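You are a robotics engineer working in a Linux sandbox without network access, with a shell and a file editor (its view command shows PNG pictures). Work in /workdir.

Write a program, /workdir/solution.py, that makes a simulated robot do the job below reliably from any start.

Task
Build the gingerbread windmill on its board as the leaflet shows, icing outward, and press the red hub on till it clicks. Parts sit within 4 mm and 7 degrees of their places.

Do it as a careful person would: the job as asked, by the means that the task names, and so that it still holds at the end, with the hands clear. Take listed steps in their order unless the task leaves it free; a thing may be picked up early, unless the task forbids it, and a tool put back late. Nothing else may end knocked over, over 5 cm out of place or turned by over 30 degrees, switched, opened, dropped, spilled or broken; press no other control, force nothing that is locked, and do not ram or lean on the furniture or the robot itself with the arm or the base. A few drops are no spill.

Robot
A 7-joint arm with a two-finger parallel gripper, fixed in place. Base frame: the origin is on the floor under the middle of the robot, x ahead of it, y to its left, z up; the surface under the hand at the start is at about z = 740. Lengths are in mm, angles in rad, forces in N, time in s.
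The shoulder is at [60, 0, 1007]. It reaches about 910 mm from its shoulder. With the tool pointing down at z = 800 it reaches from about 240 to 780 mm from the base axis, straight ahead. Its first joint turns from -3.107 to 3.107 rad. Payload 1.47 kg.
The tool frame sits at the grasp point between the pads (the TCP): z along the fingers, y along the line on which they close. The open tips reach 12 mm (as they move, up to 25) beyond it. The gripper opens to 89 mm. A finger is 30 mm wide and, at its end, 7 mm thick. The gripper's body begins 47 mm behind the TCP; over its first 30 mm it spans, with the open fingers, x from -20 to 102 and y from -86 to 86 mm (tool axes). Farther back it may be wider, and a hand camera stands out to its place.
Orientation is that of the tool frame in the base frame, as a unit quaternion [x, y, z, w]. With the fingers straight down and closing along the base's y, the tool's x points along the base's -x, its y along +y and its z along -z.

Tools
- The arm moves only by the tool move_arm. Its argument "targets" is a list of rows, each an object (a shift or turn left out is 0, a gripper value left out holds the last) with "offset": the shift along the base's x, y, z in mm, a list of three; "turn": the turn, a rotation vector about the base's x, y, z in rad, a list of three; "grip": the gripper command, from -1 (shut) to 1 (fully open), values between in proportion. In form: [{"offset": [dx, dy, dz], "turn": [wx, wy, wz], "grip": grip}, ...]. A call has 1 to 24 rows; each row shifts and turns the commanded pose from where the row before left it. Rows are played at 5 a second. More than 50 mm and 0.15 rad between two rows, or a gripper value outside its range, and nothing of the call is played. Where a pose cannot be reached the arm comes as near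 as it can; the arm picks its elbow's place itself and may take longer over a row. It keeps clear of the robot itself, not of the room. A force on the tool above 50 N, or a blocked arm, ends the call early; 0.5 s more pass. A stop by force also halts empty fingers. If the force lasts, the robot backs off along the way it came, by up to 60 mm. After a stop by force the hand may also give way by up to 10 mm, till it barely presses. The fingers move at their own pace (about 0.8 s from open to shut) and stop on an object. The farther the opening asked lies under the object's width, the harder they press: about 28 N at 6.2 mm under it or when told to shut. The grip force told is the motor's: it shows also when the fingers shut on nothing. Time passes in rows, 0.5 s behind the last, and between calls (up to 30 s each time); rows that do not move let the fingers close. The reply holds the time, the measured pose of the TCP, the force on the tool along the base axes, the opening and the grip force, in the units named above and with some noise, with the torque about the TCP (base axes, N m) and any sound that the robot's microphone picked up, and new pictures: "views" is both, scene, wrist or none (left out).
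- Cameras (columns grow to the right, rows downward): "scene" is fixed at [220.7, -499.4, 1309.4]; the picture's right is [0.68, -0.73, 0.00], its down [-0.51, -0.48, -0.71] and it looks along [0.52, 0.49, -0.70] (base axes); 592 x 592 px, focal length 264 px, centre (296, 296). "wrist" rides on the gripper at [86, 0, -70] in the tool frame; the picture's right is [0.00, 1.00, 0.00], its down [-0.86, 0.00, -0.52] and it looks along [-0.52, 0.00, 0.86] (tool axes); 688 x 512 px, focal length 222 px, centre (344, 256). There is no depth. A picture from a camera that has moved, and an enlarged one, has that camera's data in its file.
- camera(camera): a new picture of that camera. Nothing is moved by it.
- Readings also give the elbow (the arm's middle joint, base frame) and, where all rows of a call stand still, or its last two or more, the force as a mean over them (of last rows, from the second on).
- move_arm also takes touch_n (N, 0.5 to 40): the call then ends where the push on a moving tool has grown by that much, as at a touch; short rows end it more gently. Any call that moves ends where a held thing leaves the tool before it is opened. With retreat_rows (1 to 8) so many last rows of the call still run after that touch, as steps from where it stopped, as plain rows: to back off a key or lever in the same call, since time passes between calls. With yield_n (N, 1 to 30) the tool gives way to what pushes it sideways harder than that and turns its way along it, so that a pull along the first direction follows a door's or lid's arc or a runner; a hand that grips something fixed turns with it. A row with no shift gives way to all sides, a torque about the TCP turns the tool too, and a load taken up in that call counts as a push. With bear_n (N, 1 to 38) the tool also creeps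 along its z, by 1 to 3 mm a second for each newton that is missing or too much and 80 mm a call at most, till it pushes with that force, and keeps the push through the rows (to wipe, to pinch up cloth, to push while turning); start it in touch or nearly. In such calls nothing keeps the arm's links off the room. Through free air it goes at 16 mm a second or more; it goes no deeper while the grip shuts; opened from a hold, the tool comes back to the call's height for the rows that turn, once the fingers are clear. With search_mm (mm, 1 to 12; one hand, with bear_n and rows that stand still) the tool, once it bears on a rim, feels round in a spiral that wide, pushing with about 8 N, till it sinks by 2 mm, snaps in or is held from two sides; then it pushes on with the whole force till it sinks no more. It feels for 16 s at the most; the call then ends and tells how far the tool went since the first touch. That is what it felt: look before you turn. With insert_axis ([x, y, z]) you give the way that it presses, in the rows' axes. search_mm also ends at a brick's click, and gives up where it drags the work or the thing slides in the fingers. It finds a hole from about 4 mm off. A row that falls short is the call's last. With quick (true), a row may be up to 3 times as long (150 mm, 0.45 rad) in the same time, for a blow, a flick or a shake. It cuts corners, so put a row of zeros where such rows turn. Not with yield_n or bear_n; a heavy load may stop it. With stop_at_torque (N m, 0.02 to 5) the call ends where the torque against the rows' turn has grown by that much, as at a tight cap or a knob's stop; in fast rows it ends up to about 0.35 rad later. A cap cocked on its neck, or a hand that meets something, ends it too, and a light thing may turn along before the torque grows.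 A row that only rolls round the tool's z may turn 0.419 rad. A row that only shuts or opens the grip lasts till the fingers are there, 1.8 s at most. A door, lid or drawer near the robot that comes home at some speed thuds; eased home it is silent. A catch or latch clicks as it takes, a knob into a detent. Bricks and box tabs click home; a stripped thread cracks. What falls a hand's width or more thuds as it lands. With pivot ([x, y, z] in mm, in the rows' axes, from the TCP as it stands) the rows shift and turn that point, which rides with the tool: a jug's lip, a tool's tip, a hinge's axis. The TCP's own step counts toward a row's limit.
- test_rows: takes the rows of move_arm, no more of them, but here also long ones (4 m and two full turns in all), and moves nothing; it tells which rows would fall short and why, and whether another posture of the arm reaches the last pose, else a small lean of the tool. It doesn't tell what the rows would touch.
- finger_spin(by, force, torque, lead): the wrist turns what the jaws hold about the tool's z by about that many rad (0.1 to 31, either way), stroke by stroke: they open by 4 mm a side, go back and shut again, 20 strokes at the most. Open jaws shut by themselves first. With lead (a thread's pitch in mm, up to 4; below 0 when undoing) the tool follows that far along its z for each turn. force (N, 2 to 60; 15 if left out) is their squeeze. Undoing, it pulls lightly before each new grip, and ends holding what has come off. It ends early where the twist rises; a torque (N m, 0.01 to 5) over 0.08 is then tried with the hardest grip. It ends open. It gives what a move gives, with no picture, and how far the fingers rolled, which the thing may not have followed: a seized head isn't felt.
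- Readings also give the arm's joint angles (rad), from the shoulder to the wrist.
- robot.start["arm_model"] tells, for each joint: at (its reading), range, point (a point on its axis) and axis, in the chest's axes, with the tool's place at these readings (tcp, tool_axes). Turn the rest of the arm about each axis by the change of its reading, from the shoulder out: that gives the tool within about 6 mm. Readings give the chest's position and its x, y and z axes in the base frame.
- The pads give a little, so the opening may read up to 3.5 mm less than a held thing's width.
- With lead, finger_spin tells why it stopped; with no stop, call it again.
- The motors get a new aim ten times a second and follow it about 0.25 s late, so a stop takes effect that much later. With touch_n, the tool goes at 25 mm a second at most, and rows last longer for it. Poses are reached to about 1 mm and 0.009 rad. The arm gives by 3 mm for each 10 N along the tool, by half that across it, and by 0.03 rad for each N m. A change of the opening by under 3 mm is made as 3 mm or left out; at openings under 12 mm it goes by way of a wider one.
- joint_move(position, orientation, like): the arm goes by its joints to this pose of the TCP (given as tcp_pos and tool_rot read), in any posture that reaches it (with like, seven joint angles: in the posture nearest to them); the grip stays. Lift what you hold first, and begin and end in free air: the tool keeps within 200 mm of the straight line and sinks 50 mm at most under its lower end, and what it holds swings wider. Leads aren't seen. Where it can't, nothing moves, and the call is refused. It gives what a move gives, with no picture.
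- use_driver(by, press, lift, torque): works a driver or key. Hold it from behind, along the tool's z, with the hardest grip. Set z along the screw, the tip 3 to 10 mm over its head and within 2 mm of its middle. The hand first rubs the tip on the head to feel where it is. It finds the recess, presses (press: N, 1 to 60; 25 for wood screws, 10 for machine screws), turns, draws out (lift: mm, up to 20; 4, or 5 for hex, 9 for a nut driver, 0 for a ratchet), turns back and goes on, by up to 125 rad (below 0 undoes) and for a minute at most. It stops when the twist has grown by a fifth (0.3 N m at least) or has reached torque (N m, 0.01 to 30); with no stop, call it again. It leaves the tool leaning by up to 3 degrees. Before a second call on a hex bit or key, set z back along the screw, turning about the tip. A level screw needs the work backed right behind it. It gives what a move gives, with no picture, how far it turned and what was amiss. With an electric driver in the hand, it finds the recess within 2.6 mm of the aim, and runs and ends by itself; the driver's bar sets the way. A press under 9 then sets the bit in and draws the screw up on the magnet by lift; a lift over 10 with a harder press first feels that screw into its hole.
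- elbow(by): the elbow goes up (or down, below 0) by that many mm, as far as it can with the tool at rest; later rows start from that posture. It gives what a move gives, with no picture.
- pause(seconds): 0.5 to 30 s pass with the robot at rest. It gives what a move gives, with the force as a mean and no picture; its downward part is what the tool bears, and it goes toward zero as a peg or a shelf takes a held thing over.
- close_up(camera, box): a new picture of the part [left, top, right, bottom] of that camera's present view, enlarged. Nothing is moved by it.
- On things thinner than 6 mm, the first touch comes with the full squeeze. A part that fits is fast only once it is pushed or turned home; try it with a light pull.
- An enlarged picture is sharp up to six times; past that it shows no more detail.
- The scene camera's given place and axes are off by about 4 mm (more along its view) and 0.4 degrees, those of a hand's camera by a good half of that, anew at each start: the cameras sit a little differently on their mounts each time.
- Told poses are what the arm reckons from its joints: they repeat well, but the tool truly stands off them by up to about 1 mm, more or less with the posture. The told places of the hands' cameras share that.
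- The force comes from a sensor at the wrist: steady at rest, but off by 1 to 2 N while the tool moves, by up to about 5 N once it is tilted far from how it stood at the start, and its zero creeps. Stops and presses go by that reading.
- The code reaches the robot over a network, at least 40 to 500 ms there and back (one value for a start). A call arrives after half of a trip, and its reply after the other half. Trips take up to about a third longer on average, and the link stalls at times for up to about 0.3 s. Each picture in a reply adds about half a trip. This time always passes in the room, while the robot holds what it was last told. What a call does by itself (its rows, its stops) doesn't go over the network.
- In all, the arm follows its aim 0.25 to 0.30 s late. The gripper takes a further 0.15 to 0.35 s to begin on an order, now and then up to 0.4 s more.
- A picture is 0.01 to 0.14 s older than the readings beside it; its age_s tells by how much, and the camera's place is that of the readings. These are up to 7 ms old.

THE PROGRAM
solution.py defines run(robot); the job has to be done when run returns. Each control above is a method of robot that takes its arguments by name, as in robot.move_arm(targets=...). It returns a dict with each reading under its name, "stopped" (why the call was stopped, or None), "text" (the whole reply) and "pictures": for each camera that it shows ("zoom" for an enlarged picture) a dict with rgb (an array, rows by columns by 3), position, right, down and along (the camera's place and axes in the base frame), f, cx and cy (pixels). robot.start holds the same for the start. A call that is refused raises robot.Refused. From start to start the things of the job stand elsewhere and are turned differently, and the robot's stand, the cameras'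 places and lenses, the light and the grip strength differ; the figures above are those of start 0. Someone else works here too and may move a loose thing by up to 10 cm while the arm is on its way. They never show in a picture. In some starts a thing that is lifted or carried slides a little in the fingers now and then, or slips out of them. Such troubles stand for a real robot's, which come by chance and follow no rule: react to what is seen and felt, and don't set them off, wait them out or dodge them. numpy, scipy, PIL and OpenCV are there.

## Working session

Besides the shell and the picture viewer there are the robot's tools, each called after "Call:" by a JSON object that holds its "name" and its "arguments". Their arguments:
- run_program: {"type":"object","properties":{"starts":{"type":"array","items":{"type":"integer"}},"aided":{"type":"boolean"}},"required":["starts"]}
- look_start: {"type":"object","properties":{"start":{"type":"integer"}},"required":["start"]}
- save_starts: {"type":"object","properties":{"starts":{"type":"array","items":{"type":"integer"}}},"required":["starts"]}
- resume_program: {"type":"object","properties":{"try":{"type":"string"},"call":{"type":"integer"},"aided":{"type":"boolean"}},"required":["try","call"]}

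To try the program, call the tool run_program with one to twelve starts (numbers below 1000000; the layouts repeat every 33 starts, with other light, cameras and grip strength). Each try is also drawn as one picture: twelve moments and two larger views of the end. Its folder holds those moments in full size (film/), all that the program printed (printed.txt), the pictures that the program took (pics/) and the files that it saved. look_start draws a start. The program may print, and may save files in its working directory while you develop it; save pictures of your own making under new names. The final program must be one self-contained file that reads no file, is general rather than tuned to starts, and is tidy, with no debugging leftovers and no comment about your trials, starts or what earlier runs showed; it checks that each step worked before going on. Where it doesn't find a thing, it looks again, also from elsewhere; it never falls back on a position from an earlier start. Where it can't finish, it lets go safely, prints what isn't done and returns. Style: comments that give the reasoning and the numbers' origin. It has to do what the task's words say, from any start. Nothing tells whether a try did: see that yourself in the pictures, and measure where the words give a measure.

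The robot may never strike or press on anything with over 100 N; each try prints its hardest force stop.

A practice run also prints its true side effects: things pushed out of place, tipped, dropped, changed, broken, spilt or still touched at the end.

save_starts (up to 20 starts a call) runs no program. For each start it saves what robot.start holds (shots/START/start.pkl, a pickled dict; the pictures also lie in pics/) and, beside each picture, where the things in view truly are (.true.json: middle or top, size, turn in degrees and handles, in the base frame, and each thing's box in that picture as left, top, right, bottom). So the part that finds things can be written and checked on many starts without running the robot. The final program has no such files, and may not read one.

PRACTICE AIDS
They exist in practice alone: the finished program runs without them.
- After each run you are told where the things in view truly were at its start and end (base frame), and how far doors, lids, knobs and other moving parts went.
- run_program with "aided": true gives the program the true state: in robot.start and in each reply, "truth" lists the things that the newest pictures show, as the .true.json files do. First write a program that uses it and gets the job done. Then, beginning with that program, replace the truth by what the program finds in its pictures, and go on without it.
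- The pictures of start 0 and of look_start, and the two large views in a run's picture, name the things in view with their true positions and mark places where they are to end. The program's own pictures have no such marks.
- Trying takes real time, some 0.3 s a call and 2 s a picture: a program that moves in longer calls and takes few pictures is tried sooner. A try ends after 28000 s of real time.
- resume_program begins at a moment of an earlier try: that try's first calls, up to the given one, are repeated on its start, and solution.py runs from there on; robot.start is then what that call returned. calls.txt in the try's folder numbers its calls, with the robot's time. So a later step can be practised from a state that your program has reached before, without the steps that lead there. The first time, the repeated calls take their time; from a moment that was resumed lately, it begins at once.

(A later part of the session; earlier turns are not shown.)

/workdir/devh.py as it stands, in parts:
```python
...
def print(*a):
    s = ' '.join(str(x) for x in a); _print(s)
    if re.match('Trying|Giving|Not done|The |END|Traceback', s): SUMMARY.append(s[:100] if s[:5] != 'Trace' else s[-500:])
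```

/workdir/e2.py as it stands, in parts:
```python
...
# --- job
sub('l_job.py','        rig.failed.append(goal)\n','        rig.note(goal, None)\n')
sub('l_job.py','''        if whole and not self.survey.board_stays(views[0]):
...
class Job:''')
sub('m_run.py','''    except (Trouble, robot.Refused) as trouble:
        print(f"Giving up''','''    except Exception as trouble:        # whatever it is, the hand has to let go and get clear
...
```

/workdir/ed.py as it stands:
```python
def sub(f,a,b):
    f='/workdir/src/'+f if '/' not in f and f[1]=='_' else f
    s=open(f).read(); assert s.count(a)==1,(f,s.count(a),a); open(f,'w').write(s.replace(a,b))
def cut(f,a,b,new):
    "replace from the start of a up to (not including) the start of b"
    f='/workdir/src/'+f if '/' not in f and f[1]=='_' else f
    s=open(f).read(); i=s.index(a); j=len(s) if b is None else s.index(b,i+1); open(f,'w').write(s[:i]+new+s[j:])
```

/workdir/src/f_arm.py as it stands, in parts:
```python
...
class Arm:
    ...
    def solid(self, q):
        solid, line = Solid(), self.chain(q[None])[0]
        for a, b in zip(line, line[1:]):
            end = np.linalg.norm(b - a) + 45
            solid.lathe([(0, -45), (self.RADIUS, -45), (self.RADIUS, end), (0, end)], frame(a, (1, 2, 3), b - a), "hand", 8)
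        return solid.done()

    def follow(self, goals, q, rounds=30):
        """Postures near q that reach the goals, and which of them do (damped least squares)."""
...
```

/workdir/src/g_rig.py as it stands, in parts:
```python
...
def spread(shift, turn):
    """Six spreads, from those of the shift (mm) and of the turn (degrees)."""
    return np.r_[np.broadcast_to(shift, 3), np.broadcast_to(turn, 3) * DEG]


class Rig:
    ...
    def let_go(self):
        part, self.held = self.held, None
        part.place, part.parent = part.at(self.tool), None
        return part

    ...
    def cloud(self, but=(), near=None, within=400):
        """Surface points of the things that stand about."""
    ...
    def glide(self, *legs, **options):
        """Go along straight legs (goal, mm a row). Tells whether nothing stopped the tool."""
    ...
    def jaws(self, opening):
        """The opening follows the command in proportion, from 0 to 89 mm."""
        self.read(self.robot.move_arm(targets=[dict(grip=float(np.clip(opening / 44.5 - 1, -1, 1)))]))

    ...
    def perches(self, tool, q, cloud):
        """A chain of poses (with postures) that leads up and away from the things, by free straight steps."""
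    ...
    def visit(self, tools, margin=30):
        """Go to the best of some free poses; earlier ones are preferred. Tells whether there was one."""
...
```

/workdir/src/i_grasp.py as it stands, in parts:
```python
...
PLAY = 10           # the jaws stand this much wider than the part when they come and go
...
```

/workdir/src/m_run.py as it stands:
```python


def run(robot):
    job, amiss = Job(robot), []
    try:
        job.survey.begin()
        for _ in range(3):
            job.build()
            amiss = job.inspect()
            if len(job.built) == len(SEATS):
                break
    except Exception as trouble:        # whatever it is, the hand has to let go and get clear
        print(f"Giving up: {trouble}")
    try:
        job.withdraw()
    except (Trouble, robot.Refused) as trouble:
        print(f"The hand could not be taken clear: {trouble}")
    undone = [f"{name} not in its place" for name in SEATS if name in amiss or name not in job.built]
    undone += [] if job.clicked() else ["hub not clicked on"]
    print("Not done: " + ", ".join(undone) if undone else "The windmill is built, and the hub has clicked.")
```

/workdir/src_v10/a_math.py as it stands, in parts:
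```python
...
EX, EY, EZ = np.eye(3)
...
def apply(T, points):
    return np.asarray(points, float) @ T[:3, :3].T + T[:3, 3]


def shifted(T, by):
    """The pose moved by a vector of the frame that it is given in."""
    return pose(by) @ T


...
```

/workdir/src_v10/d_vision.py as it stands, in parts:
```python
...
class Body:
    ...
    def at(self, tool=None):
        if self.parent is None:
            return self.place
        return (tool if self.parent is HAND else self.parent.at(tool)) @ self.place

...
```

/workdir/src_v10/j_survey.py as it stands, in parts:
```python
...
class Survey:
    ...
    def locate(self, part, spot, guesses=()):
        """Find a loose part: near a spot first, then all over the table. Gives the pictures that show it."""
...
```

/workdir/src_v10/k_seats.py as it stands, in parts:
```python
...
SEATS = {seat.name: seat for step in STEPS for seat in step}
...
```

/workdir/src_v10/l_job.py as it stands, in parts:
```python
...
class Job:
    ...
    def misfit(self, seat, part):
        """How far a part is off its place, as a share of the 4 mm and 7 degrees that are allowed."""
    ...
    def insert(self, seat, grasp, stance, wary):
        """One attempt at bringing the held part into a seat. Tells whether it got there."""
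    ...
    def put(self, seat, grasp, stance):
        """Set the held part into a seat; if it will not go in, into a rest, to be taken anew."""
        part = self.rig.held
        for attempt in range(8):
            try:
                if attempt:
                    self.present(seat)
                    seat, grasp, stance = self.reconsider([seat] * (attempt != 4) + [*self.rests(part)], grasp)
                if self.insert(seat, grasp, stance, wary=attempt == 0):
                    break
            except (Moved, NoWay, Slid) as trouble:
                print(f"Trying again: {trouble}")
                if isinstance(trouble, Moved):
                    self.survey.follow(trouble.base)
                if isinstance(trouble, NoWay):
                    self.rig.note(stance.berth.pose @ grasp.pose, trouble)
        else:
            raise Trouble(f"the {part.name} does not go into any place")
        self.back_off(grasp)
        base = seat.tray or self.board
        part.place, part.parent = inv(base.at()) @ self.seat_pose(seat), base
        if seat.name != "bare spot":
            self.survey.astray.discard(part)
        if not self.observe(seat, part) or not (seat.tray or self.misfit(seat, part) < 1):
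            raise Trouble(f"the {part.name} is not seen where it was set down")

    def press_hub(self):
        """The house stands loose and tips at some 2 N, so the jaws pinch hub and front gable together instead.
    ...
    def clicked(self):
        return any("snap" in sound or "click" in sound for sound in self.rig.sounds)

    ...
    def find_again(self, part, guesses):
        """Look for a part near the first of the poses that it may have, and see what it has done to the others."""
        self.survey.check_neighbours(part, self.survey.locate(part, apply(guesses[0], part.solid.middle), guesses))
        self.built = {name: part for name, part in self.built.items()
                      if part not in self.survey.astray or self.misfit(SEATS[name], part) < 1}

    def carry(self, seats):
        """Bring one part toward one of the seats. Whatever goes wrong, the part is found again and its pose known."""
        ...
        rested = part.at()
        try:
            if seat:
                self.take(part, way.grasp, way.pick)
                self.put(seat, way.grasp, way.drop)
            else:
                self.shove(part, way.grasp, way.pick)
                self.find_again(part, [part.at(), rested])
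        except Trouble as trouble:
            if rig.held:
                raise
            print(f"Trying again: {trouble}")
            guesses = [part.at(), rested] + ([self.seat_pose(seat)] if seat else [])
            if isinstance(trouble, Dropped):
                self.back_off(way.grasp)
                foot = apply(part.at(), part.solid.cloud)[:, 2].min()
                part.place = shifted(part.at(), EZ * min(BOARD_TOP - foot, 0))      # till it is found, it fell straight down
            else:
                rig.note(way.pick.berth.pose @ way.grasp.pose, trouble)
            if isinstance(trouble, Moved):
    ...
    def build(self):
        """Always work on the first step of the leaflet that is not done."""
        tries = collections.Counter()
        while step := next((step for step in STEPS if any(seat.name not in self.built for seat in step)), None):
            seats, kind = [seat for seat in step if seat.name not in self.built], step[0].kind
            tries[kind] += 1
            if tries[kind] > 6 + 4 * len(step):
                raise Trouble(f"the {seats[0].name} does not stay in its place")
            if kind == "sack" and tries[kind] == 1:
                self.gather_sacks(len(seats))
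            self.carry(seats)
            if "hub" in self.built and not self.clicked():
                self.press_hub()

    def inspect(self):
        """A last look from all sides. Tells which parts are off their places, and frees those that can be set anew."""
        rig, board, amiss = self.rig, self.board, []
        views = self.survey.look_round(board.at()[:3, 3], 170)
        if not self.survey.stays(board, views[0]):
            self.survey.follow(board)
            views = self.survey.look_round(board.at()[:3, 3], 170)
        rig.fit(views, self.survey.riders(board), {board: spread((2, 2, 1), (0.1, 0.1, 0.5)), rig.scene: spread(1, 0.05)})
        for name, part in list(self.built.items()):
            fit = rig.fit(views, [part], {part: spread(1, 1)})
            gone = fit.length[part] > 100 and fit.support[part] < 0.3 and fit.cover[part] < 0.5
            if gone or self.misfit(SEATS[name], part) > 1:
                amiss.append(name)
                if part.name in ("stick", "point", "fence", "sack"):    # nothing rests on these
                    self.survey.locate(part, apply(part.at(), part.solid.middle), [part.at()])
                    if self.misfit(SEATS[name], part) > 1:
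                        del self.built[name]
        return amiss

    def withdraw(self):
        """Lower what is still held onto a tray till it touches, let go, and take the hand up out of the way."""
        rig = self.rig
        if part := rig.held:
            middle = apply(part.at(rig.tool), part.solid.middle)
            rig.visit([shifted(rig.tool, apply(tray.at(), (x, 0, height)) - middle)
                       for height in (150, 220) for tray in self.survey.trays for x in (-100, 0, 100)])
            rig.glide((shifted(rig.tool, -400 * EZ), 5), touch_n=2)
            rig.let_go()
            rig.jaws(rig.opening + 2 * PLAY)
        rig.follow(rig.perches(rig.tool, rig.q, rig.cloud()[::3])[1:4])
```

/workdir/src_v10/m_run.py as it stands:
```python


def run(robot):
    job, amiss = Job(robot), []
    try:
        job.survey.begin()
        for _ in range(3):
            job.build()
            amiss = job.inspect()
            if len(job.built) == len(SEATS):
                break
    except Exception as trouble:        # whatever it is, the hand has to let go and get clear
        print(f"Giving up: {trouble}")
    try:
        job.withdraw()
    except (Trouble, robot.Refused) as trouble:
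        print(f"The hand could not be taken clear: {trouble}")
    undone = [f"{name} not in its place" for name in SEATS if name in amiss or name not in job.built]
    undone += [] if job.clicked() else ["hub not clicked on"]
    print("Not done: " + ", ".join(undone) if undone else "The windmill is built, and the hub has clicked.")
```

```bash
cd /workdir && export OMP_NUM_THREADS=1 && cat > /tmp/e.py <<'E'
import sys; sys.path.insert(0,'/workdir')
from ed import *
sub('l_job.py','''            except (Moved, NoWay, Slid) as trouble:
                print''','''            except Trouble as trouble:
                if not self.rig.held:
                    raise
                print''')
sub('l_job.py','''            self.carry(seats)
            if "hub" in''','''            self.carry(seats)
            if tries[kind] > len(step) + 1 and tries[kind] % 2 and any(seat.name not in self.built for seat in seats):
                self.inspect()      # what the part goes onto may be out of place
            if "hub" in''')
cut('l_job.py','        for name, part in list(self.built.items()):','    def withdraw','''        for name, part in reversed(list(self.built.items())):
            fit = rig.fit(views, [part], {part: spread(1, 1)})
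            gone = fit.length[part] > 100 and fit.support[part] < 0.3 and fit.cover[part] < 0.5
            if (gone or self.misfit(SEATS[name], part) > 1) and not self.bears(name):
                self.survey.locate(part, apply(part.at(), part.solid.middle), [part.at()])
                gone = False
                if self.misfit(SEATS[name], part) > 1:
                    del self.built[name]
            amiss += [name] * bool(gone or self.misfit(SEATS[name], part) > 1)
        return amiss

    def bears(self, name):
        """Whether the part in a seat is held fast, or holds another."""
        return any(name in SEATS[other].anchors for other in self.built) or (name in ("sail", "hub") and self.clicked())

''')
cut('l_job.py','    def withdraw',None,'''    def unload(self):
        """Lower what is still held onto a tray till it touches, and let go."""
        rig, part = self.rig, self.rig.held
        middle = apply(part.at(rig.tool), part.solid.middle)
        rig.visit([shifted(rig.tool, apply(tray.at(), (x, -105, height)) - middle)
                   for height in (150, 220) for tray in self.survey.trays for x in (0, -100, 100)])
        rig.glide((shifted(rig.tool, -400 * EZ), 5), touch_n=2)
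        rig.let_go()
        rig.jaws(rig.opening + 2 * PLAY)
        return part

    def work(self):
        """Build and inspect, and mend what is amiss. Tells which parts were last seen off their places."""
        for _ in range(4):
            try:
                self.build()
            except Trouble as trouble:
                print(f"Looking everything over: {trouble}")
                self.rig.failed.clear()
                if self.rig.held:
                    part = self.unload()
                    self.find_again(part, [part.at()])
            amiss = self.inspect()
            if len(self.built) == len(SEATS) and self.clicked():
                break
        return amiss

    def withdraw(self):
        """Let go safely, and take the hand up out of the way."""
        rig = self.rig
        if rig.held:
            self.unload()
        rig.follow(rig.perches(rig.tool, rig.q, rig.cloud()[::3])[1:4])
''')
cut('m_run.py','        for _ in range(3):','    except Exception','''        amiss = job.work()
''')
E
python3 /tmp/e.py && cat src/m_run.py && sed -n 1,40p src/e_kit.py && grep -n "PACKING" -A8 src/e_kit.py | head -40
```

```text
def run(robot):
    job, amiss = Job(robot), []
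    try:
        job.survey.begin()
        amiss = job.work()
    except Exception as trouble:        # whatever it is, the hand has to let go and get clear
        print(f"Giving up: {trouble}")
    try:
        job.withdraw()
    except (Trouble, robot.Refused) as trouble:
        print(f"The hand could not be taken clear: {trouble}")
    undone = [f"{name} not in its place" for name in SEATS if name in amiss or name not in job.built]
    undone += [] if job.clicked() else ["hub not clicked on"]
    print("Not done: " + ", ".join(undone) if undone else "The windmill is built, and the hub has clicked.")

# ------------------------------------------------------------------- the kit
# Sizes were measured on the kit's parts, to about 0.2 mm. A biscuit has its x along its
# width and its z upward from its foot, and its iced face looks toward -y.

HALF = 3.5          # half a biscuit's thickness
SLOT = 4.25         # half a slot's width; its mouth is 2 mm wider a side over the last 4 mm
RIDGE = 118.4       # height of the gables' axle holes
COLLAR, STUB, PIN = 20.75, 29.6, 40.8       # where these end, from the collar's rear face


def mirrored(half):
    return list(half) + [(-x, z) for x, z in reversed(half) if x]


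def square(half, z=0):
    return mirrored([(half, z - half), (half, z + half)])


def biscuit(*loops):
    return Solid().prism(loops, UPRIGHT, -HALF, HALF, "bread")


def coat(solid, loop, stuff, height=0.3, sides=(1, -1)):
    for side in sides:
        solid.prism([loop], UPRIGHT, *sorted((side * HALF, side * (HALF + height))), stuff, decor=True)


def pipe(solid, points, sides=(1,), stuff="white piping", width=1.5, overrun=0.7):
    """Piped icing along a line of points, 0.9 mm high."""
    points = np.array(points, float)
        along = unit(b - a)
        a, b, across = a - along * overrun, b + along * overrun, along[::-1] * (-1, 1) * width / 2
        coat(solid, [a - across, b - across, b + across, a + across], stuff, 0.9, sides)


def window(solid, z):
    for k in (-11, 0, 11):
        pipe(solid, [(k, z - 11), (k, z + 11)])
164:PACKING = (
165-    dict(gable=(-87.5, 127), sail=(78, 127), wall=(-74.5, 42), roof=(75.5, 42), fork=(-99.5, -43), point=(0.5, -43),
166-         fence=(100.5, -43)),
167-    dict(gable=(79.5, 127), wall=(-75.5, 127), roof=(79.5, 42), fork=(-70.5, 42), point=(99.5, -43), fence=(89.5, -123),
168-         hub=(17.5, -114.5), stick=(-42, -72), axle=(-112, -95.5)))
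169-# Height and pitch of a part's origin in its rack; the axle's heavy collar tips it.
170-RESTING = dict(sail=(73.5, 0), hub=(16.3, 0), stick=(12.2, 0), axle=(15, 8.8 * DEG))
171-# Biscuits stand in grooves (half length, height), round parts lie in two cradles (their y, half gap, height).
172-GROOVES = dict(wall=(52, 17), gable=(52, 17), roof=(47, 17), sail=(70, 17), fork=(27, 12), point=(27, 12), fence=(30, 12))
--
191:TRAYS = [make_tray(packing) for packing in PACKING]
192-# The leaflet has its origin under the middle of its lower edge, and leans back toward +y.
193-LEAFLET = Solid().box((-207, 207), (0, 2), (0, 293), "paper", pose(turn=-28.5 * DEG * EX)).done()
```

```bash
cd /workdir && export OMP_NUM_THREADS=1 && cat > /tmp/e.py <<'E'
import sys; sys.path.insert(0,'/workdir')
from ed import *
sub('l_job.py','''            if "hub" in self.built and not self.clicked():
                self.press_hub()
''','')
sub('l_job.py','''            seats, kind = [seat for seat in step if''','''            if "hub" in self.built and not self.clicked():
                self.press_hub()
            seats, kind = [seat for seat in step if''')
E
python3 /tmp/e.py && (python3 t37.py $(seq 0 2 32) > /tmp/a.txt 2>&1 & python3 t37.py $(seq 1 2 31) > /tmp/b.txt 2>&1; wait; cat /tmp/a.txt /tmp/b.txt | cut -c1-200 | grep -v '^[0-9]*  [0-9]*s$'); python3 mk.py s4.py
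```

```text
Still running in the background as job /tmp/bash_jobs.1000/67534842ee8b (pid 15647).
```

```bash
cat /tmp/bash_jobs.1000/67534842ee8b/stdout /tmp/bash_jobs.1000/67534842ee8b/stderr; cat /workdir/sm.py
```

```text
0 axle 3.4 45s
2 SLIDE right point 65s
6 right sack 2.3; left sack 2.4 35s
10 left sack 2.3; right sack 2.9 44s
20 right sack 3.1 24s
22 sack via rest; bare spot 2.8 38s
30 front gable 2.8 37s
32 back gable 2.8; right fence 2.4 39s
9 sack via rest 45s
17 left sack 2.4 45s
21 right sack 2.6 34s
25 SLIDE back gable; back gable 2.5 58s
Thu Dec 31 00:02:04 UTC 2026
# sm.py run_dirs : short logs (only steps with something unusual)
import sys,re
for d in sys.argv[1:]:
    print('###',d); blocks=re.split(r'(?m)^(?===)',open(d+'/printed.txt').read()); quiet=[]
    for b in blocks:
        L=[l for l in b.split('\n') if l.strip() and not l.startswith('  fit') and not (re.match(r'   #\d+ \w+ F',l) and not re.search('heard|blocked|left the|force on|short',l)) and 'keys' not in l]
        odd=[l for l in L if re.search(r'Trying|Giving|SHOVE|PRESENT|LOCATE|FOLLOW|SLIDE|INJECT|Trace|Error|Not done|gentle|heard: (?!snap)|left (\d\d|[2-9])|BUILT',l)]
        if b.startswith('==') and not odd: quiet.append(L[0].split(' at ')[0][3:].replace(' ','_')); continue
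        if quiet: print('ok:',' '.join(quiet)); quiet=[]
        for l in L:
            if l.startswith('END'): print(l); break
            l=re.sub(r' q \[.*','',l); l=re.sub(r'\s+',' ',l)
            if l.startswith('BUILT'):
                bad=[p for p in l[6:].split('; ') if p and max(abs(float(x)) for x in re.search(r'\[(.*)\]',p)[1].split())>2]
                l='BUILT %d, >2mm: %s'%(l.count('['),'; '.join(bad))
            print(l[:200])
```

Call:
{"name": "run_program", "arguments": {"starts": [43,62,63,77,78,87]}}

```text
start 43: the program ran to its end; ended at 2596 s after 1357 calls; force stops 0; side effects: none; picture: runs/050_start43/film.png
truly, at the start (base frame, mm): iced windmill board middle [390.0, 38.0, 750.0], turned -93.0 degrees; gingerbread wall middle [471.0, 436.0, 798.0], turned -93.0 degrees; gingerbread gable middle [556.0, 445.0, 823.0], turned -93.0 degrees; gingerbread roof middle [464.0, 286.0, 785.0], turned -93.0 degrees; forked gingerbread tree middle [387.0, 465.0, 784.0], turned -93.0 degrees; pointed gingerbread tree middle [382.0, 365.0, 794.0], turned -93.0 degrees; gingerbread fence middle [378.0, 265.0, 769.0], turned -93.0 degrees; marzipan sack middle [413.0, 537.0, 759.0], turned 33.0 degrees; gingerbread wall middle [532.0, -213.0, 798.0], turned -89.0 degrees; gingerbread gable middle [536.0, -368.0, 823.0], turned -89.0 degrees; gingerbread roof middle [451.0, -370.0, 785.0], turned -89.0 degrees; forked gingerbread tree middle [447.0, -220.0, 784.0], turned -89.0 degrees; pointed gingerbread tree middle [366.0, -392.0, 794.0], turned -89.0 degrees; gingerbread fence middle [286.0, -384.0, 769.0], turned -89.0 degrees; marzipan sack middle [291.0, 421.0, 767.0], turned -156.0 degrees; gingerbread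 sail cross middle [548.0, 279.0, 822.0], turned -93.0 degrees
truly, at the end (base frame, mm): iced windmill board middle [390.0, 38.0, 750.0], turned -93.0 degrees; gingerbread wall middle [419.0, 2.0, 804.0], turned -3.0 degrees; gingerbread gable middle [458.0, 34.0, 829.0], turned 87.0 degrees; gingerbread roof middle [423.0, 67.0, 881.0], turned 178.0 degrees; forked gingerbread tree middle [441.0, 143.0, 790.0], turned -93.0 degrees; pointed gingerbread tree middle [442.0, 143.0, 800.0], turned 177.0 degrees; gingerbread fence middle [310.0, -62.0, 775.0], turned 87.0 degrees; marzipan sack middle [306.0, 13.0, 773.0], turned 58.0 degrees; gingerbread wall middle [423.0, 69.0, 804.0], turned 177.0 degrees; gingerbread gable middle [386.0, 37.0, 829.0], turned -93.0 degrees; gingerbread roof middle [419.0, 3.0, 882.0], turned -2.0 degrees; forked gingerbread tree middle [429.0, -72.0, 790.0], turned -93.0 degrees; pointed gingerbread tree middle [429.0, -71.0, 800.0], turned -3.0 degrees; gingerbread fence middle [321.0, 144.0, 775.0], turned 87.0 degrees; marzipan sack middle [310.0, 72.0, 773.0], turned -103.0 degrees; gingerbread sail cross middle [356.0, 39.0, 871.0], turned -92.0 degrees
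again: the sail may have slid in the fingers
Trying again: the sail may have slid in the fingers
Trying again: the sail may have slid in the fingers
Trying again: the sail may have slid in the fingers
Trying again: the sail may have slid in the fingers
Trying again: the axle may have slid in the fingers
Trying again: the sail may have slid in the fingers
The windmill is built, and the hub has clicked.
END call 1354 t 2595.3

start 62: the program ran to its end; ended at 1400 s after 777 calls; force stops 0; side effects: none; picture: runs/050_start62/film.png
truly, at the start (base frame, mm): iced windmill board middle [474.0, -36.0, 750.0], turned 11.0 degrees; gingerbread wall middle [523.0, 353.0, 798.0], turned -97.0 degrees; gingerbread gable middle [609.0, 355.0, 823.0], turned -97.0 degrees; gingerbread roof middle [504.0, 204.0, 785.0], turned -97.0 degrees; forked gingerbread tree middle [442.0, 389.0, 784.0], turned -97.0 degrees; pointed gingerbread tree middle [429.0, 289.0, 794.0], turned -97.0 degrees; gingerbread fence middle [417.0, 190.0, 769.0], turned -97.0 degrees; marzipan sack middle [250.0, 192.0, 759.0], turned -81.0 degrees; gingerbread wall middle [572.0, -267.0, 798.0], turned -85.0 degrees; gingerbread gable middle [585.0, -422.0, 823.0], turned -85.0 degrees; gingerbread roof middle [501.0, -429.0, 785.0], turned -85.0 degrees; forked gingerbread tree middle [488.0, -280.0, 784.0], turned -85.0 degrees; pointed gingerbread tree middle [418.0, -456.0, 794.0], turned -85.0 degrees; gingerbread fence middle [337.0, -453.0, 769.0], turned -85.0 degrees; marzipan sack middle [563.0, 498.0, 759.0], turned -62.0 degrees; gingerbread sail cross middle [588.0, 191.0, 822.0], turned -97.0 degrees
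truly, at the end (base frame, mm): iced windmill board middle [474.0, -36.0, 750.0], turned 11.0 degrees; gingerbread wall middle [503.0, 0.0, 804.0], turned 100.0 degrees; gingerbread gable middle [477.0, -41.0, 829.0], turned 10.0 degrees; gingerbread roof middle [502.0, -1.0, 882.0], turned 101.0 degrees; forked gingerbread tree middle [361.0, -12.0, 790.0], turned 11.0 degrees; pointed gingerbread tree middle [573.0, 27.0, 800.0], turned 101.0 degrees; gingerbread fence middle [589.0, -90.0, 775.0], turned 11.0 degrees; marzipan sack middle [460.0, -122.0, 773.0], turned 168.0 degrees; gingerbread wall middle [436.0, -12.0, 804.0], turned -79.0 degrees; gingerbread gable middle [463.0, 30.0, 829.0], turned -170.0 degrees; gingerbread roof middle [438.0, -12.0, 882.0], turned -79.0 degrees; forked gingerbread tree middle [573.0, 28.0, 790.0], turned -169.0 degrees; pointed gingerbread tree middle [361.0, -12.0, 800.0], turned -80.0 degrees; gingerbread fence middle [387.0, -128.0, 775.0], turned -169.0 degrees; marzipan sack middle [519.0, -112.0, 773.0], turned -21.0 degrees; gingerbread sail cross middle [483.0, -71.0, 871.0], turned -170.0 degrees
ll 777 t 1399.4

start 63: the program ran to its end; ended at 3309 s after 1269 calls; force stops 0; side effects: none; picture: runs/050_start63/film.png
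truly, at the start (base frame, mm): iced windmill board middle [475.0, 344.0, 750.0], turned 43.0 degrees; gingerbread wall middle [120.0, 661.0, 798.0], turned -36.0 degrees; gingerbread gable middle [159.0, 738.0, 823.0], turned -36.0 degrees; gingerbread roof middle [241.0, 573.0, 785.0], turned -36.0 degrees; forked gingerbread tree middle [50.0, 607.0, 784.0], turned -36.0 degrees; pointed gingerbread tree middle [130.0, 548.0, 794.0], turned -36.0 degrees; gingerbread fence middle [211.0, 490.0, 769.0], turned -36.0 degrees; marzipan sack middle [148.0, 425.0, 767.0], turned -161.0 degrees; gingerbread wall middle [745.0, 249.0, 798.0], turned -57.0 degrees; gingerbread gable middle [830.0, 119.0, 823.0], turned -57.0 degrees; gingerbread roof middle [759.0, 73.0, 785.0], turned -57.0 degrees; forked gingerbread tree middle [676.0, 198.0, 784.0], turned -57.0 degrees; pointed gingerbread tree middle [699.0, 9.0, 794.0], turned -57.0 degrees; gingerbread fence middle [627.0, -27.0, 769.0], turned -57.0 degrees; marzipan sack middle [240.0, 328.0, 759.0], turned -134.0 degrees; gingerbread sail cross middle [293.0, 640.0, 822.0], turned -36.0 degrees
truly, at the end (base frame, mm): iced windmill board middle [475.0, 344.0, 750.0], turned 43.0 degrees; gingerbread wall middle [429.0, 342.0, 804.0], turned -47.0 degrees; gingerbread gable middle [429.0, 391.0, 829.0], turned -137.0 degrees; gingerbread roof middle [430.0, 344.0, 882.0], turned -47.0 degrees; forked gingerbread tree middle [522.0, 450.0, 790.0], turned -136.0 degrees; pointed gingerbread tree middle [521.0, 450.0, 800.0], turned 134.0 degrees; gingerbread fence middle [601.0, 360.0, 775.0], turned 43.0 degrees; marzipan sack middle [148.0, 424.0, 767.0], turned -161.0 degrees; gingerbread wall middle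 [478.0, 389.0, 804.0], turned 133.0 degrees; gingerbread gable middle [478.0, 340.0, 829.0], turned 43.0 degrees; gingerbread roof middle [477.0, 388.0, 882.0], turned 133.0 degrees; forked gingerbread tree middle [365.0, 303.0, 790.0], turned -136.0 degrees; pointed gingerbread tree middle [366.0, 302.0, 800.0], turned 134.0 degrees; gingerbread fence middle [452.0, 219.0, 775.0], turned -137.0 degrees; marzipan sack middle [240.0, 328.0, 759.0], turned -134.0 degrees; gingerbread sail cross middle [498.0, 319.0, 871.0], turned 44.0 degrees
g again: the fork is not seen where it was set down
Trying again: the fork slipped out of the fingers
Trying again: the fork may have slid in the fingers
Trying again: the point may have slid in the fingers
Not done: left sack not in its place, right sack not in its place
END call 1249 t 3309.3

start 77: the program ran to its end; ended at 1280 s after 789 calls; force stops 0; side effects: none; picture: runs/050_start77/film.png
truly, at the start (base frame, mm): iced windmill board middle [488.0, -49.0, 750.0], turned 13.0 degrees; gingerbread wall middle [449.0, 333.0, 798.0], turned -89.0 degrees; gingerbread gable middle [534.0, 347.0, 823.0], turned -89.0 degrees; gingerbread roof middle [451.0, 183.0, 785.0], turned -89.0 degrees; forked gingerbread tree middle [364.0, 357.0, 784.0], turned -89.0 degrees; pointed gingerbread tree middle [365.0, 257.0, 794.0], turned -89.0 degrees; gingerbread fence middle [367.0, 157.0, 769.0], turned -89.0 degrees; marzipan sack middle [424.0, 486.0, 759.0], turned 122.0 degrees; gingerbread wall middle [619.0, -381.0, 798.0], turned -105.0 degrees; gingerbread gable middle [580.0, -531.0, 823.0], turned -105.0 degrees; gingerbread roof middle [497.0, -509.0, 785.0], turned -105.0 degrees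; forked gingerbread tree middle [535.0, -364.0, 784.0], turned -105.0 degrees; pointed gingerbread tree middle [410.0, -507.0, 794.0], turned -105.0 degrees; gingerbread fence middle [335.0, -478.0, 769.0], turned -105.0 degrees; marzipan sack middle [343.0, 454.0, 759.0], turned 100.0 degrees; gingerbread sail cross middle [536.0, 181.0, 822.0], turned -89.0 degrees
truly, at the end (base frame, mm): iced windmill board middle [488.0, -49.0, 750.0], turned 13.0 degrees; gingerbread wall middle [449.0, -27.0, 804.0], turned -77.0 degrees; gingerbread gable middle [490.0, -54.0, 829.0], turned 13.0 degrees; gingerbread roof middle [451.0, -26.0, 882.0], turned -76.0 degrees; forked gingerbread tree middle [584.0, 20.0, 790.0], turned 13.0 degrees; pointed gingerbread tree middle [583.0, 19.0, 800.0], turned -77.0 degrees; gingerbread fence middle [605.0, -99.0, 775.0], turned -167.0 degrees; marzipan sack middle [536.0, -122.0, 773.0], turned -17.0 degrees; gingerbread wall middle [515.0, -11.0, 804.0], turned 103.0 degrees; gingerbread gable middle [473.0, 16.0, 829.0], turned -167.0 degrees; gingerbread roof middle [513.0, -12.0, 882.0], turned 104.0 degrees; forked gingerbread tree middle [373.0, -30.0, 790.0], turned 13.0 degrees; pointed gingerbread tree middle [373.0, -30.0, 800.0], turned 103.0 degrees; gingerbread fence middle [405.0, -146.0, 775.0], turned -167.0 degrees; marzipan sack middle [478.0, -136.0, 773.0], turned -46.0 degrees; gingerbread sail cross middle [496.0, -83.0, 871.0], turned -166.0 degrees
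 windmill is built, and the hub has clicked.
END call 788 t 1279.8

start 78: the program ran to its end; ended at 1410 s after 868 calls; force stops 0; side effects: none; picture: runs/050_start78/film.png
truly, at the start (base frame, mm): iced windmill board middle [444.0, -102.0, 750.0], turned -20.0 degrees; gingerbread wall middle [477.0, 293.0, 798.0], turned -89.0 degrees; gingerbread gable middle [562.0, 307.0, 823.0], turned -89.0 degrees; gingerbread roof middle [479.0, 143.0, 785.0], turned -89.0 degrees; forked gingerbread tree middle [391.0, 317.0, 784.0], turned -89.0 degrees; pointed gingerbread tree middle [393.0, 217.0, 794.0], turned -89.0 degrees; gingerbread fence middle [395.0, 117.0, 769.0], turned -89.0 degrees; marzipan sack middle [335.0, 275.0, 767.0], turned 78.0 degrees; gingerbread wall middle [540.0, -401.0, 798.0], turned -89.0 degrees; gingerbread gable middle [542.0, -556.0, 823.0], turned -89.0 degrees; gingerbread roof middle [457.0, -557.0, 785.0], turned -89.0 degrees; forked gingerbread tree middle [455.0, -407.0, 784.0], turned -89.0 degrees; pointed gingerbread tree middle [372.0, -578.0, 794.0], turned -89.0 degrees; gingerbread fence middle [292.0, -568.0, 769.0], turned -89.0 degrees; marzipan sack middle [478.0, 394.0, 759.0], turned -119.0 degrees; gingerbread sail cross middle [564.0, 141.0, 822.0], turned -89.0 degrees
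truly, at the end (base frame, mm): iced windmill board middle [444.0, -102.0, 750.0], turned -20.0 degrees; gingerbread wall middle [487.0, -85.0, 804.0], turned 71.0 degrees; gingerbread gable middle [443.0, -108.0, 829.0], turned -19.0 degrees; gingerbread roof middle [485.0, -84.0, 882.0], turned 71.0 degrees; forked gingerbread tree middle [561.0, -96.0, 790.0], turned -20.0 degrees; pointed gingerbread tree middle [358.0, -24.0, 800.0], turned -109.0 degrees; gingerbread fence middle [322.0, -137.0, 775.0], turned -20.0 degrees; marzipan sack middle [388.0, -169.0, 773.0], turned -68.0 degrees; gingerbread wall middle [422.0, -63.0, 804.0], turned -109.0 degrees; gingerbread gable middle [467.0, -39.0, 829.0], turned 161.0 degrees; gingerbread roof middle [424.0, -64.0, 882.0], turned -109.0 degrees; forked gingerbread tree middle [358.0, -23.0, 790.0], turned 160.0 degrees; pointed gingerbread tree middle [562.0, -95.0, 800.0], turned 71.0 degrees; gingerbread fence middle [516.0, -207.0, 775.0], turned -20.0 degrees; marzipan sack middle [445.0, -190.0, 773.0], turned 128.0 degrees; gingerbread sail cross middle [433.0, -137.0, 871.0], turned 161.0 degrees
 again: the roof is not seen where it was set down
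Trying again: the sack is not as it was seen
Trying again: the sack slipped out of the fingers
The windmill is built, and the hub has clicked.
END call 868 t 1409.9

start 87: the program ran to its end; ended at 1301 s after 779 calls; force stops 0; side effects: none; picture: runs/050_start87/film.png
truly, at the start (base frame, mm): iced windmill board middle [443.0, -11.0, 750.0], turned -95.0 degrees; gingerbread wall middle [470.0, 395.0, 798.0], turned -90.0 degrees; gingerbread gable middle [555.0, 408.0, 823.0], turned -90.0 degrees; gingerbread roof middle [470.0, 245.0, 785.0], turned -90.0 degrees; forked gingerbread tree middle [385.0, 420.0, 784.0], turned -90.0 degrees; pointed gingerbread tree middle [385.0, 320.0, 794.0], turned -90.0 degrees; gingerbread fence middle [385.0, 220.0, 769.0], turned -90.0 degrees; marzipan sack middle [664.0, 374.0, 759.0], turned 99.0 degrees; gingerbread wall middle [559.0, -324.0, 798.0], turned -99.0 degrees; gingerbread gable middle [535.0, -477.0, 823.0], turned -99.0 degrees; gingerbread roof middle [451.0, -464.0, 785.0], turned -99.0 degrees; forked gingerbread tree middle [474.0, -316.0, 784.0], turned -99.0 degrees; pointed gingerbread tree middle [364.0, -471.0, 794.0], turned -99.0 degrees; gingerbread fence middle [287.0, -449.0, 769.0], turned -99.0 degrees; marzipan sack middle [256.0, 425.0, 759.0], turned -119.0 degrees; gingerbread sail cross middle [555.0, 242.0, 822.0], turned -90.0 degrees
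truly, at the end (base frame, mm): iced windmill board middle [443.0, -11.0, 750.0], turned -95.0 degrees; gingerbread wall middle [477.0, 20.0, 804.0], turned 175.0 degrees; gingerbread gable middle [438.0, -11.0, 829.0], turned -96.0 degrees; gingerbread roof middle [477.0, 18.0, 881.0], turned 174.0 degrees; forked gingerbread tree middle [497.0, 92.0, 790.0], turned -95.0 degrees; pointed gingerbread tree middle [479.0, -121.0, 800.0], turned 175.0 degrees; gingerbread fence middle [377.0, 97.0, 775.0], turned 85.0 degrees; marzipan sack middle [359.0, -34.0, 773.0], turned -25.0 degrees; gingerbread wall middle [470.0, -48.0, 804.0], turned -5.0 degrees; gingerbread gable middle [509.0, -18.0, 829.0], turned 84.0 degrees; gingerbread roof middle [471.0, -46.0, 882.0], turned -6.0 degrees; forked gingerbread tree middle [478.0, -122.0, 790.0], turned -95.0 degrees; pointed gingerbread tree middle [496.0, 92.0, 800.0], turned 174.0 degrees; gingerbread fence middle [359.0, -107.0, 775.0], turned -95.0 degrees; marzipan sack middle [364.0, 25.0, 773.0], turned 174.0 degrees; gingerbread sail cross middle [409.0, -7.0, 871.0], turned -96.0 degrees
s
The windmill is built, and the hub has clicked.
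END call 779 t 1300.8
```

```bash
cd /workdir; python3 sm.py runs/050_start63 | grep -v "^ take\|^ put" | cut -c1-170 | head -120
```

```text
### runs/050_start63
== wall at call 37 t 81
Trying again: the wall may have slid in the fingers
 PRESENT
 left 0.2 open 6.8
ok: left_wall gable back_gable axle
== sail at call 217 t 414
Trying again: the sail may have slid in the fingers
 PRESENT
 left 0.4 open 6.8
ok: hub hub roof left_roof stick
== fork at call 433 t 790
 left 0.8 open 6.8
Trying again: the fork is not seen where it was set down
 LOCATE fork near [522. 450. 790.] #463
 found at [522. 450. 790.] y [ 0.68 -0.73 -0. ] z [0. 0. 1.] board
== left fork at call 486 t 903
 #501 joint_move F [-1.3 3.8 5.3] open 1.6 stopped: the held thing left the tool; the commanded pose is now the measured one
Trying again: the fork slipped out of the fingers
 LOCATE fork near [636. 244. 919.] #503
 found at [629. 249. 784.] y [-0.9 -0.43 0. ] z [-0. 0. 1.] tray
== left fork at call 526 t 996
Trying again: the fork may have slid in the fingers
 PRESENT
 left -0.1 open 6.8
== point at call 566 t 1072
Trying again: the point may have slid in the fingers
 PRESENT
 left -1.4 open 5.9
ok: left_point fence
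== left fence at call 681 t 1291
 left 0.5 open 5.9
 LOCATE sack near [149. 427. 740.] #711
 found at [148. 424. 767.] y [-0.12 0.99 0. ] z [ 0. -0. 1.] tray
 LOCATE sack near [236. 334. 740.] #733
Looking everything over: a sack was not found
== inspect at call 831 t 1786
 LOCATE sack near [148. 424. 748.] #841
 found at [148. 424. 767.] y [-0.04 1. 0. ] z [ 0. -0. 1.] tray
 LOCATE sack near [236. 334. 740.] #881
Looking everything over: a sack was not found
== inspect at call 979 t 2328
 LOCATE sack near [148. 424. 748.] #990
 found at [148. 424. 767.] y [-0.14 0.99 0. ] z [ 0. -0. 1.] tray
 LOCATE sack near [236. 334. 740.] #1010
Looking everything over: a sack was not found
== inspect at call 1108 t 2801
 LOCATE sack near [148. 424. 748.] #1119
 found at [148. 424. 767.] y [-0.14 0.99 0. ] z [ 0. -0. 1.] tray
 LOCATE sack near [236. 334. 740.] #1139
Looking everything over: a sack was not found
== inspect at call 1237 t 3278
Not done: left sack not in its place, right sack not in its place
BUILT 16, >2mm: sail [-0.3 0.1 -2.1] 1
END call 1249 t 3309.3
```

```bash
cd /workdir && grep -n "#733" -A16 runs/050_start63/printed.txt | cut -c1-200; ls -la --time-style=full-iso runs/050_start*/printed.txt | cut -c30-; cat src/h_find.py | sed -n 95,221p; cat rf.py
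```

```text
589:  fit561 #733 sack[0.1 0.3 -0.5 0.2 -0.2 1.3] | sup sack 0.72/1395 c0.80 0.6s
590:  fit562 #733 sack[0.0 -0.0 0.0 -0.1 0.0 0.3] | sup sack 0.72/1386 c0.80 0.6s
591-   found at [148. 424. 767.] y [-0.12  0.99  0.  ] z [ 0. -0.  1.] tray
592: LOCATE sack near [236. 334. 740.] #733
593-  fit563 #743 sack[-1.2 5.6 -0.3 -1.4 -2.2 -1.4] | sup sack 0.13/548 c0.90 0.5s
594-  fit633 #763 sack[0.5 7.2 1.4 -10.2 2.0 0.1] | sup sack 0.06/632 c0.81 0.4s
595-  fit731 #773 sack[-0.7 -1.4 0.3 -0.0 -1.2 -0.0] | sup sack 0.04/601 c0.88 0.4s
596-  fit843 #800 sack[0.5 6.8 2.0 -12.9 0.9 -0.6] | sup sack 0.09/600 c0.77 0.4s
597-  fit955 #810 sack[2.0 4.4 -2.7 -7.2 2.0 0.3] | sup sack 0.08/511 c0.80 0.4s
598-  fit1067 #830 sack[1.3 7.6 -1.2 1.0 1.4 -0.8] | sup sack 0.11/567 c0.85 0.4s
599-Looking everything over: a sack was not found
600-== inspect at call 831 t 1786
601-  fit1179 #841 board[-0.5 0.0 0.8 0.0 -0.0 0.1] | sup board 0.80/2451 c0.98 gable 0.79/96 c0.33 0.7s
602-  fit1180 #841 board[-0.3 0.0 1.0 0.1 -0.0 -0.0]; scene[-0.3 -0.7 -1.0 -0.0 0.0 0.0] | sup board 0.77/8748 c0.97 gable 0.72/472 c0.62 2.6s
603-  fit1181 #841 fence[0.1 -0.2 -0.4 -0.6 -0.0 0.1] | sup fence 0.75/796 c0.60 0.6s
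604-  fit1182 #841 fence[0.1 -0.1 -0.1 -0.4 -0.2 0.2] | sup fence 0.81/1352 c0.64 0.7s
605-  fit1183 #841 point[-0.2 -0.4 0.1 -0.1 0.2 -0.3] | sup point 0.54/1497 c0.62 0.7s
606-  fit1184 #841 point[0.3 -0.4 0.2 -0.2 0.1 -0.1] | sup point 0.62/1100 c0.59 0.6s
607-  fit1185 #841 fork[0.0 -0.0 -0.6 0.2 0.2 0.3] | sup fork 0.59/427 c0.58 0.6s
608-  fit1186 #841 fork[-0.1 -0.0 -0.2 0.0 0.3 -0.3] | sup fork 0.60/1372 c0.55 0.7s
1 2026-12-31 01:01:54.761994367 +0000 runs/050_start43/printed.txt
1 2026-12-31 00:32:42.097930308 +0000 runs/050_start62/printed.txt
5 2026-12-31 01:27:11.034049785 +0000 runs/050_start63/printed.txt
8 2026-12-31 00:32:19.281929474 +0000 runs/050_start77/printed.txt
1 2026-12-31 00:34:35.409934450 +0000 runs/050_start78/printed.txt
5 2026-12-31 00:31:44.557928205 +0000 runs/050_start87/printed.txt
    return np.array(list(itertools.product(*(np.linspace(a, b, 1 + int((b - a) / step)) for a, b in (x, y)), [z])))


def rim(x, y, z=0):
    """Points round a level rectangle of these half sizes."""
    return np.vstack([patch((-x, x), (s * y, s * y), z, 4) for s in (1, -1)]
                     + [patch((s * x, s * x), (-y, y), z, 4) for s in (1, -1)])


def board_marks():
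    """Blue rails on blank icing, inside a dark rim."""
    rails = SOLIDS["board"].cloud[SOLIDS["board"].cloud[:, 2] > 4][::4]
    icing = patch((-135, 135), (-95, 95))
    blank = icing[cKDTree(rails).query(icing)[0] > 14]
    return [("bluish", rails, 1), ("bluish", blank, -1), ("dark", rim(149, 109), 0.7), ("dark", blank, -0.7)]


def rack_pose(packing, kind):
    height, pitch = RESTING.get(kind, (0, 0))
    return pose((*packing[kind], height), EX * pitch)


def tray_marks(parts):
    """Wood with biscuits (kind, pose) standing on it, and no wood round it."""
    marks = [("wood", patch((-135, 135), (-146, 146), step=15), 1), ("wood", rim(160, 171), -1)]
    if biscuits := [apply(place, SOLIDS[kind].cloud[::12]) for kind, place in parts if kind in ("wall", "gable", "roof")]:
        biscuits = np.vstack(biscuits)
        biscuits = biscuits[biscuits[:, 2] < 80]
        marks += [("bread", biscuits, 1), ("bread", biscuits * (-1, -1, 1), -0.5)]
    return marks


def leaflet_marks():
    """A printed sheet that leans back, with no print before it or beside it."""
    lean = np.array([[1, 0, 0], [0, 1, 257 / 140], [0, 0, 1]])
    sheet, before = patch((-190, 190), (8, 110), step=12) @ lean, patch((-195, 195), (-30, -10), step=10)
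    beside = np.vstack([patch((s * 225, s * 225), (0, 110)) for s in (1, -1)]) @ lean
    return [("print", sheet, 1), ("print", before, -0.4), ("print", beside, -0.3)]


# The colours that give a part away. Icing is left out: the table and the board look the same.
COLOURS = dict(fork=("green", "bread"), point=("green", "bread"), sail=("bread", "red"), axle=("yellow", "black"),
               hub=("red",), stick=("red",), sack=("sack",))


class Hull:
    """Where in space the views agree on a part's colours, as far as the known things do not account for them."""

    def __init__(self, views, known, kind, centre, reach, height, cell):
        self.solid, self.cell, self.flat, self.maps = SOLIDS[kind], cell, kind in GROOVES, []
        low, size = np.r_[centre[:2] - reach, TABLE], (2 * reach, 2 * reach, height)
        grid = np.stack(np.meshgrid(*(np.arange(a, a + b, cell) for a, b in zip(low, size)), indexing="ij"), -1)
        colours, self.grid = COLOURS.get(kind, ("bread",)), grid.reshape(len(grid), -1, 3)
        for view in views:
            near, _, stuffs = view.render(known(view))
            scale = view.f / np.linalg.norm(view.camera()[:3, 3] - np.r_[centre[:2], TABLE])
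            # Stripes of icing, up to 10 mm wide, count as the part; a known thing of its colour tells nothing.
            alike = np.float32(np.max([feature(view, name) for name in colours], 0))
            alike = cv2.morphologyEx(alike, cv2.MORPH_CLOSE, np.ones((int(np.clip(5 * scale, 1, 8)) * 2 + 1,) * 2, np.uint8))
            taken = cv2.dilate(np.uint8(np.isin(stuffs, [STUFFS.index(name) for name in colours])), np.ones((5, 5), np.uint8))
            self.maps.append((view, near, cv2.GaussianBlur((2 - taken) * alike - 1, (0, 0), max(0.5, 0.2 * cell * scale))))
        body = self.solid.cloud - self.solid.middle
        self.tree = cKDTree(body)
        self.body = body[np.unique(np.round(body / (np.ptp(body, axis=0).max() / 14)), axis=0, return_index=True)[1]]

    @staticmethod
    def evidence(view, near, image, points):
        """What a view says (-1 to 1) of the part being at these points: nothing if they are hidden."""
        pixels, depth = view.project(points)
        inside = view.inside(pixels, depth)
        seen = inside & ((depth - 6) * view.sample(near, pixels) < 1)
        return seen * view.sample(image, pixels) - 0.25 * ~inside

    def rate(self, turns, middles):
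        """How much of the colour poses explain, in whole faces of the part. A biscuit seen edge-on explains little."""
        points, total = self.body @ turns.transpose(0, 2, 1) + middles[:, None], 0
        for view, *maps in self.maps:
            facing = np.abs(np.sum(unit(view.camera()[:3, 3] - middles) * turns[:, :, 1], 1))
            total = total + self.evidence(view, *maps, points).mean(1) * (0.15 + facing if self.flat else 1)
        return total - np.maximum(TABLE - points[..., 2].min(1), 0) / 20

    def search(self, count, apart, chains=50):
        """The best poses, unlike each other. Random ones go through the likeliest cells; the best of them climb on."""
        random = np.random.default_rng(0)
        evidence = sum((self.evidence(*entry, self.grid) for entry in self.maps), np.zeros(self.grid.shape[:2]))
        seeds = self.grid.reshape(-1, 3)[np.argsort(-evidence.ravel())[:int(2e5 / self.cell ** 3)]]
        turns = Rotation.from_quat(random.normal(size=(8000, 4))).as_matrix()
        middles = random.choice(seeds, 8000) - np.einsum("kij,kj->ki", turns, random.choice(self.body, 8000))
        best = np.argsort(-self.rate(turns, middles))[:chains]
        for step in np.geomspace(1, 0.08, 36):
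            jolt = random.normal(size=(chains, 30, 6)) * random.random((chains, 30, 1)) * step * spread(12, 25)
            jolt[:, 0] = 0
            jolt[:, 1:5, 4] = random.uniform(-np.pi, np.pi, (chains, 4))      # spins in a biscuit's plane
            turns = np.repeat(turns[best], 30, 0) @ Rotation.from_rotvec(jolt.reshape(-1, 6)[:, 3:]).as_matrix()
            middles = np.repeat(middles[best], 30, 0) + jolt.reshape(-1, 6)[:, :3]
            score = self.rate(turns, middles)
            best = score.reshape(chains, 30).argmax(1) + 30 * np.arange(chains)
        found = []
        for k in sorted(best, key=lambda k: -score[k]):
            place = frame(middles[k], turns[k][:, 0], turns[k][:, 2])
            if score[k] > 0.1 and all(self.tree.query(apply(inv(T) @ place, self.body))[0].max() > apart for T in found):
                found.append(place)
        return [place @ pose(-self.solid.middle) for place in found[:count]]

    def forget(self, place):
        """Strike out the colour that a part in this pose accounts for."""
        for view, _, image in self.maps:
            covered = cv2.dilate(np.uint8(view.render([Body("part", self.solid, place)])[1] == 0), np.ones((7, 7), np.uint8))
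            np.minimum(image, 0, image, where=covered > 0)

    def backs(self, place):
        """The same for one pose of the part; about 0 where it would only hide in a known thing."""
        return self.rate(place[None, :3, :3], apply(place, self.solid.middle)[None])[0]


def look_alikes(kind, place):
    """Poses that fill much the same space. Icing is too thin to tell in a hull, and small round parts too plump."""
    solid = SOLIDS[kind]
    middle = apply(place, solid.middle)
    if kind in ("sack", "hub"):
        axes = [EZ, -EZ] + [level(angle * DEG) for angle in range(0, 360, 30)]
        upright = pose(turn=EX * np.pi / 2) if kind == "hub" else np.eye(4)
        return [frame(middle, np.cross(axis, (1, 2, 3)), axis) @ upright @ pose(-solid.middle) for axis in axes]
    angles = dict(wall=(0, 90, 180, 270), roof=(0,), fence=(0, 180), axle=(0, 30, 60)).get(kind, (0,))
    flips = (0, 180) if kind in ("wall", "gable", "roof") else (0,)
    return [place @ pose(solid.middle, EY * angle * DEG) @ pose(turn=EZ * flip * DEG) @ pose(-solid.middle)
            for angle in angles for flip in flips]
# replay of saved fits
from lib import *
from dev2 import overlay
SO=dict(SOLIDS,tray0=TRAYS[0],tray1=TRAYS[1],leaflet=LEAFLET)
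class R:
    def __init__(s,f):
        D=pickle.load(open(f,'rb')); B=s.B=[Body(n,SO.get(k),p) for n,k,p,_ in D['bodies']]
        for b,(_,_,_,par) in zip(B,D['bodies']): b.parent=None if par is None else HAND if isinstance(par,str) else B[par]
        s.things=[B[i] for i in D['things']]; s.seen=[B[i] for i in D['seen']]; s.free={B[i]:v for i,v in D['free'].items()}; s.was={b:b.place for b in B}; s.views=[]
        for im,f,c,m,tool,rob in D['views']:
            v=View.__new__(View); v.rgb=cv2.imdecode(im,1).astype(np.float32)/.7; v.f,v.centre,v.mount,v.tool=f,c,B[m],tool; v.size=np.array(v.rgb.shape[1::-1]); v.robot=[]
            for faces,par in rob:
                so=Solid(); so.faces=faces; P=np.vstack([x[0][0] for x in faces]); so.edges=[(p,p,EX,EX,'hand',False,False) for p in P]; v.robot.append(Body('r',so.done(),np.eye(4),HAND if par else None))
            s.views.append(v)
        s.by={b.name:b for b in B}
    def reset(s):
        for b,p in s.was.items(): b.place=p
    def fit(s,vi=None,seen=None,free=None,reset=True,**o):
        if reset: s.reset()
        free=free or s.free; s.f=Fit(s.views if vi is None else [s.views[i] for i in vi],seen or s.seen,free,lambda v:s.things+v.robot,**o)
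        return '; '.join('%s%s'%(b.name,twist(inv(s.was[b])@b.place)*[1,1,1,57.3,57.3,57.3]) for b in free)+' sup '+' '.join('%s %.2f/c%.2f'%(b.name,s.f.support[b],s.f.cover[b]) for b in s.f.seen)
```

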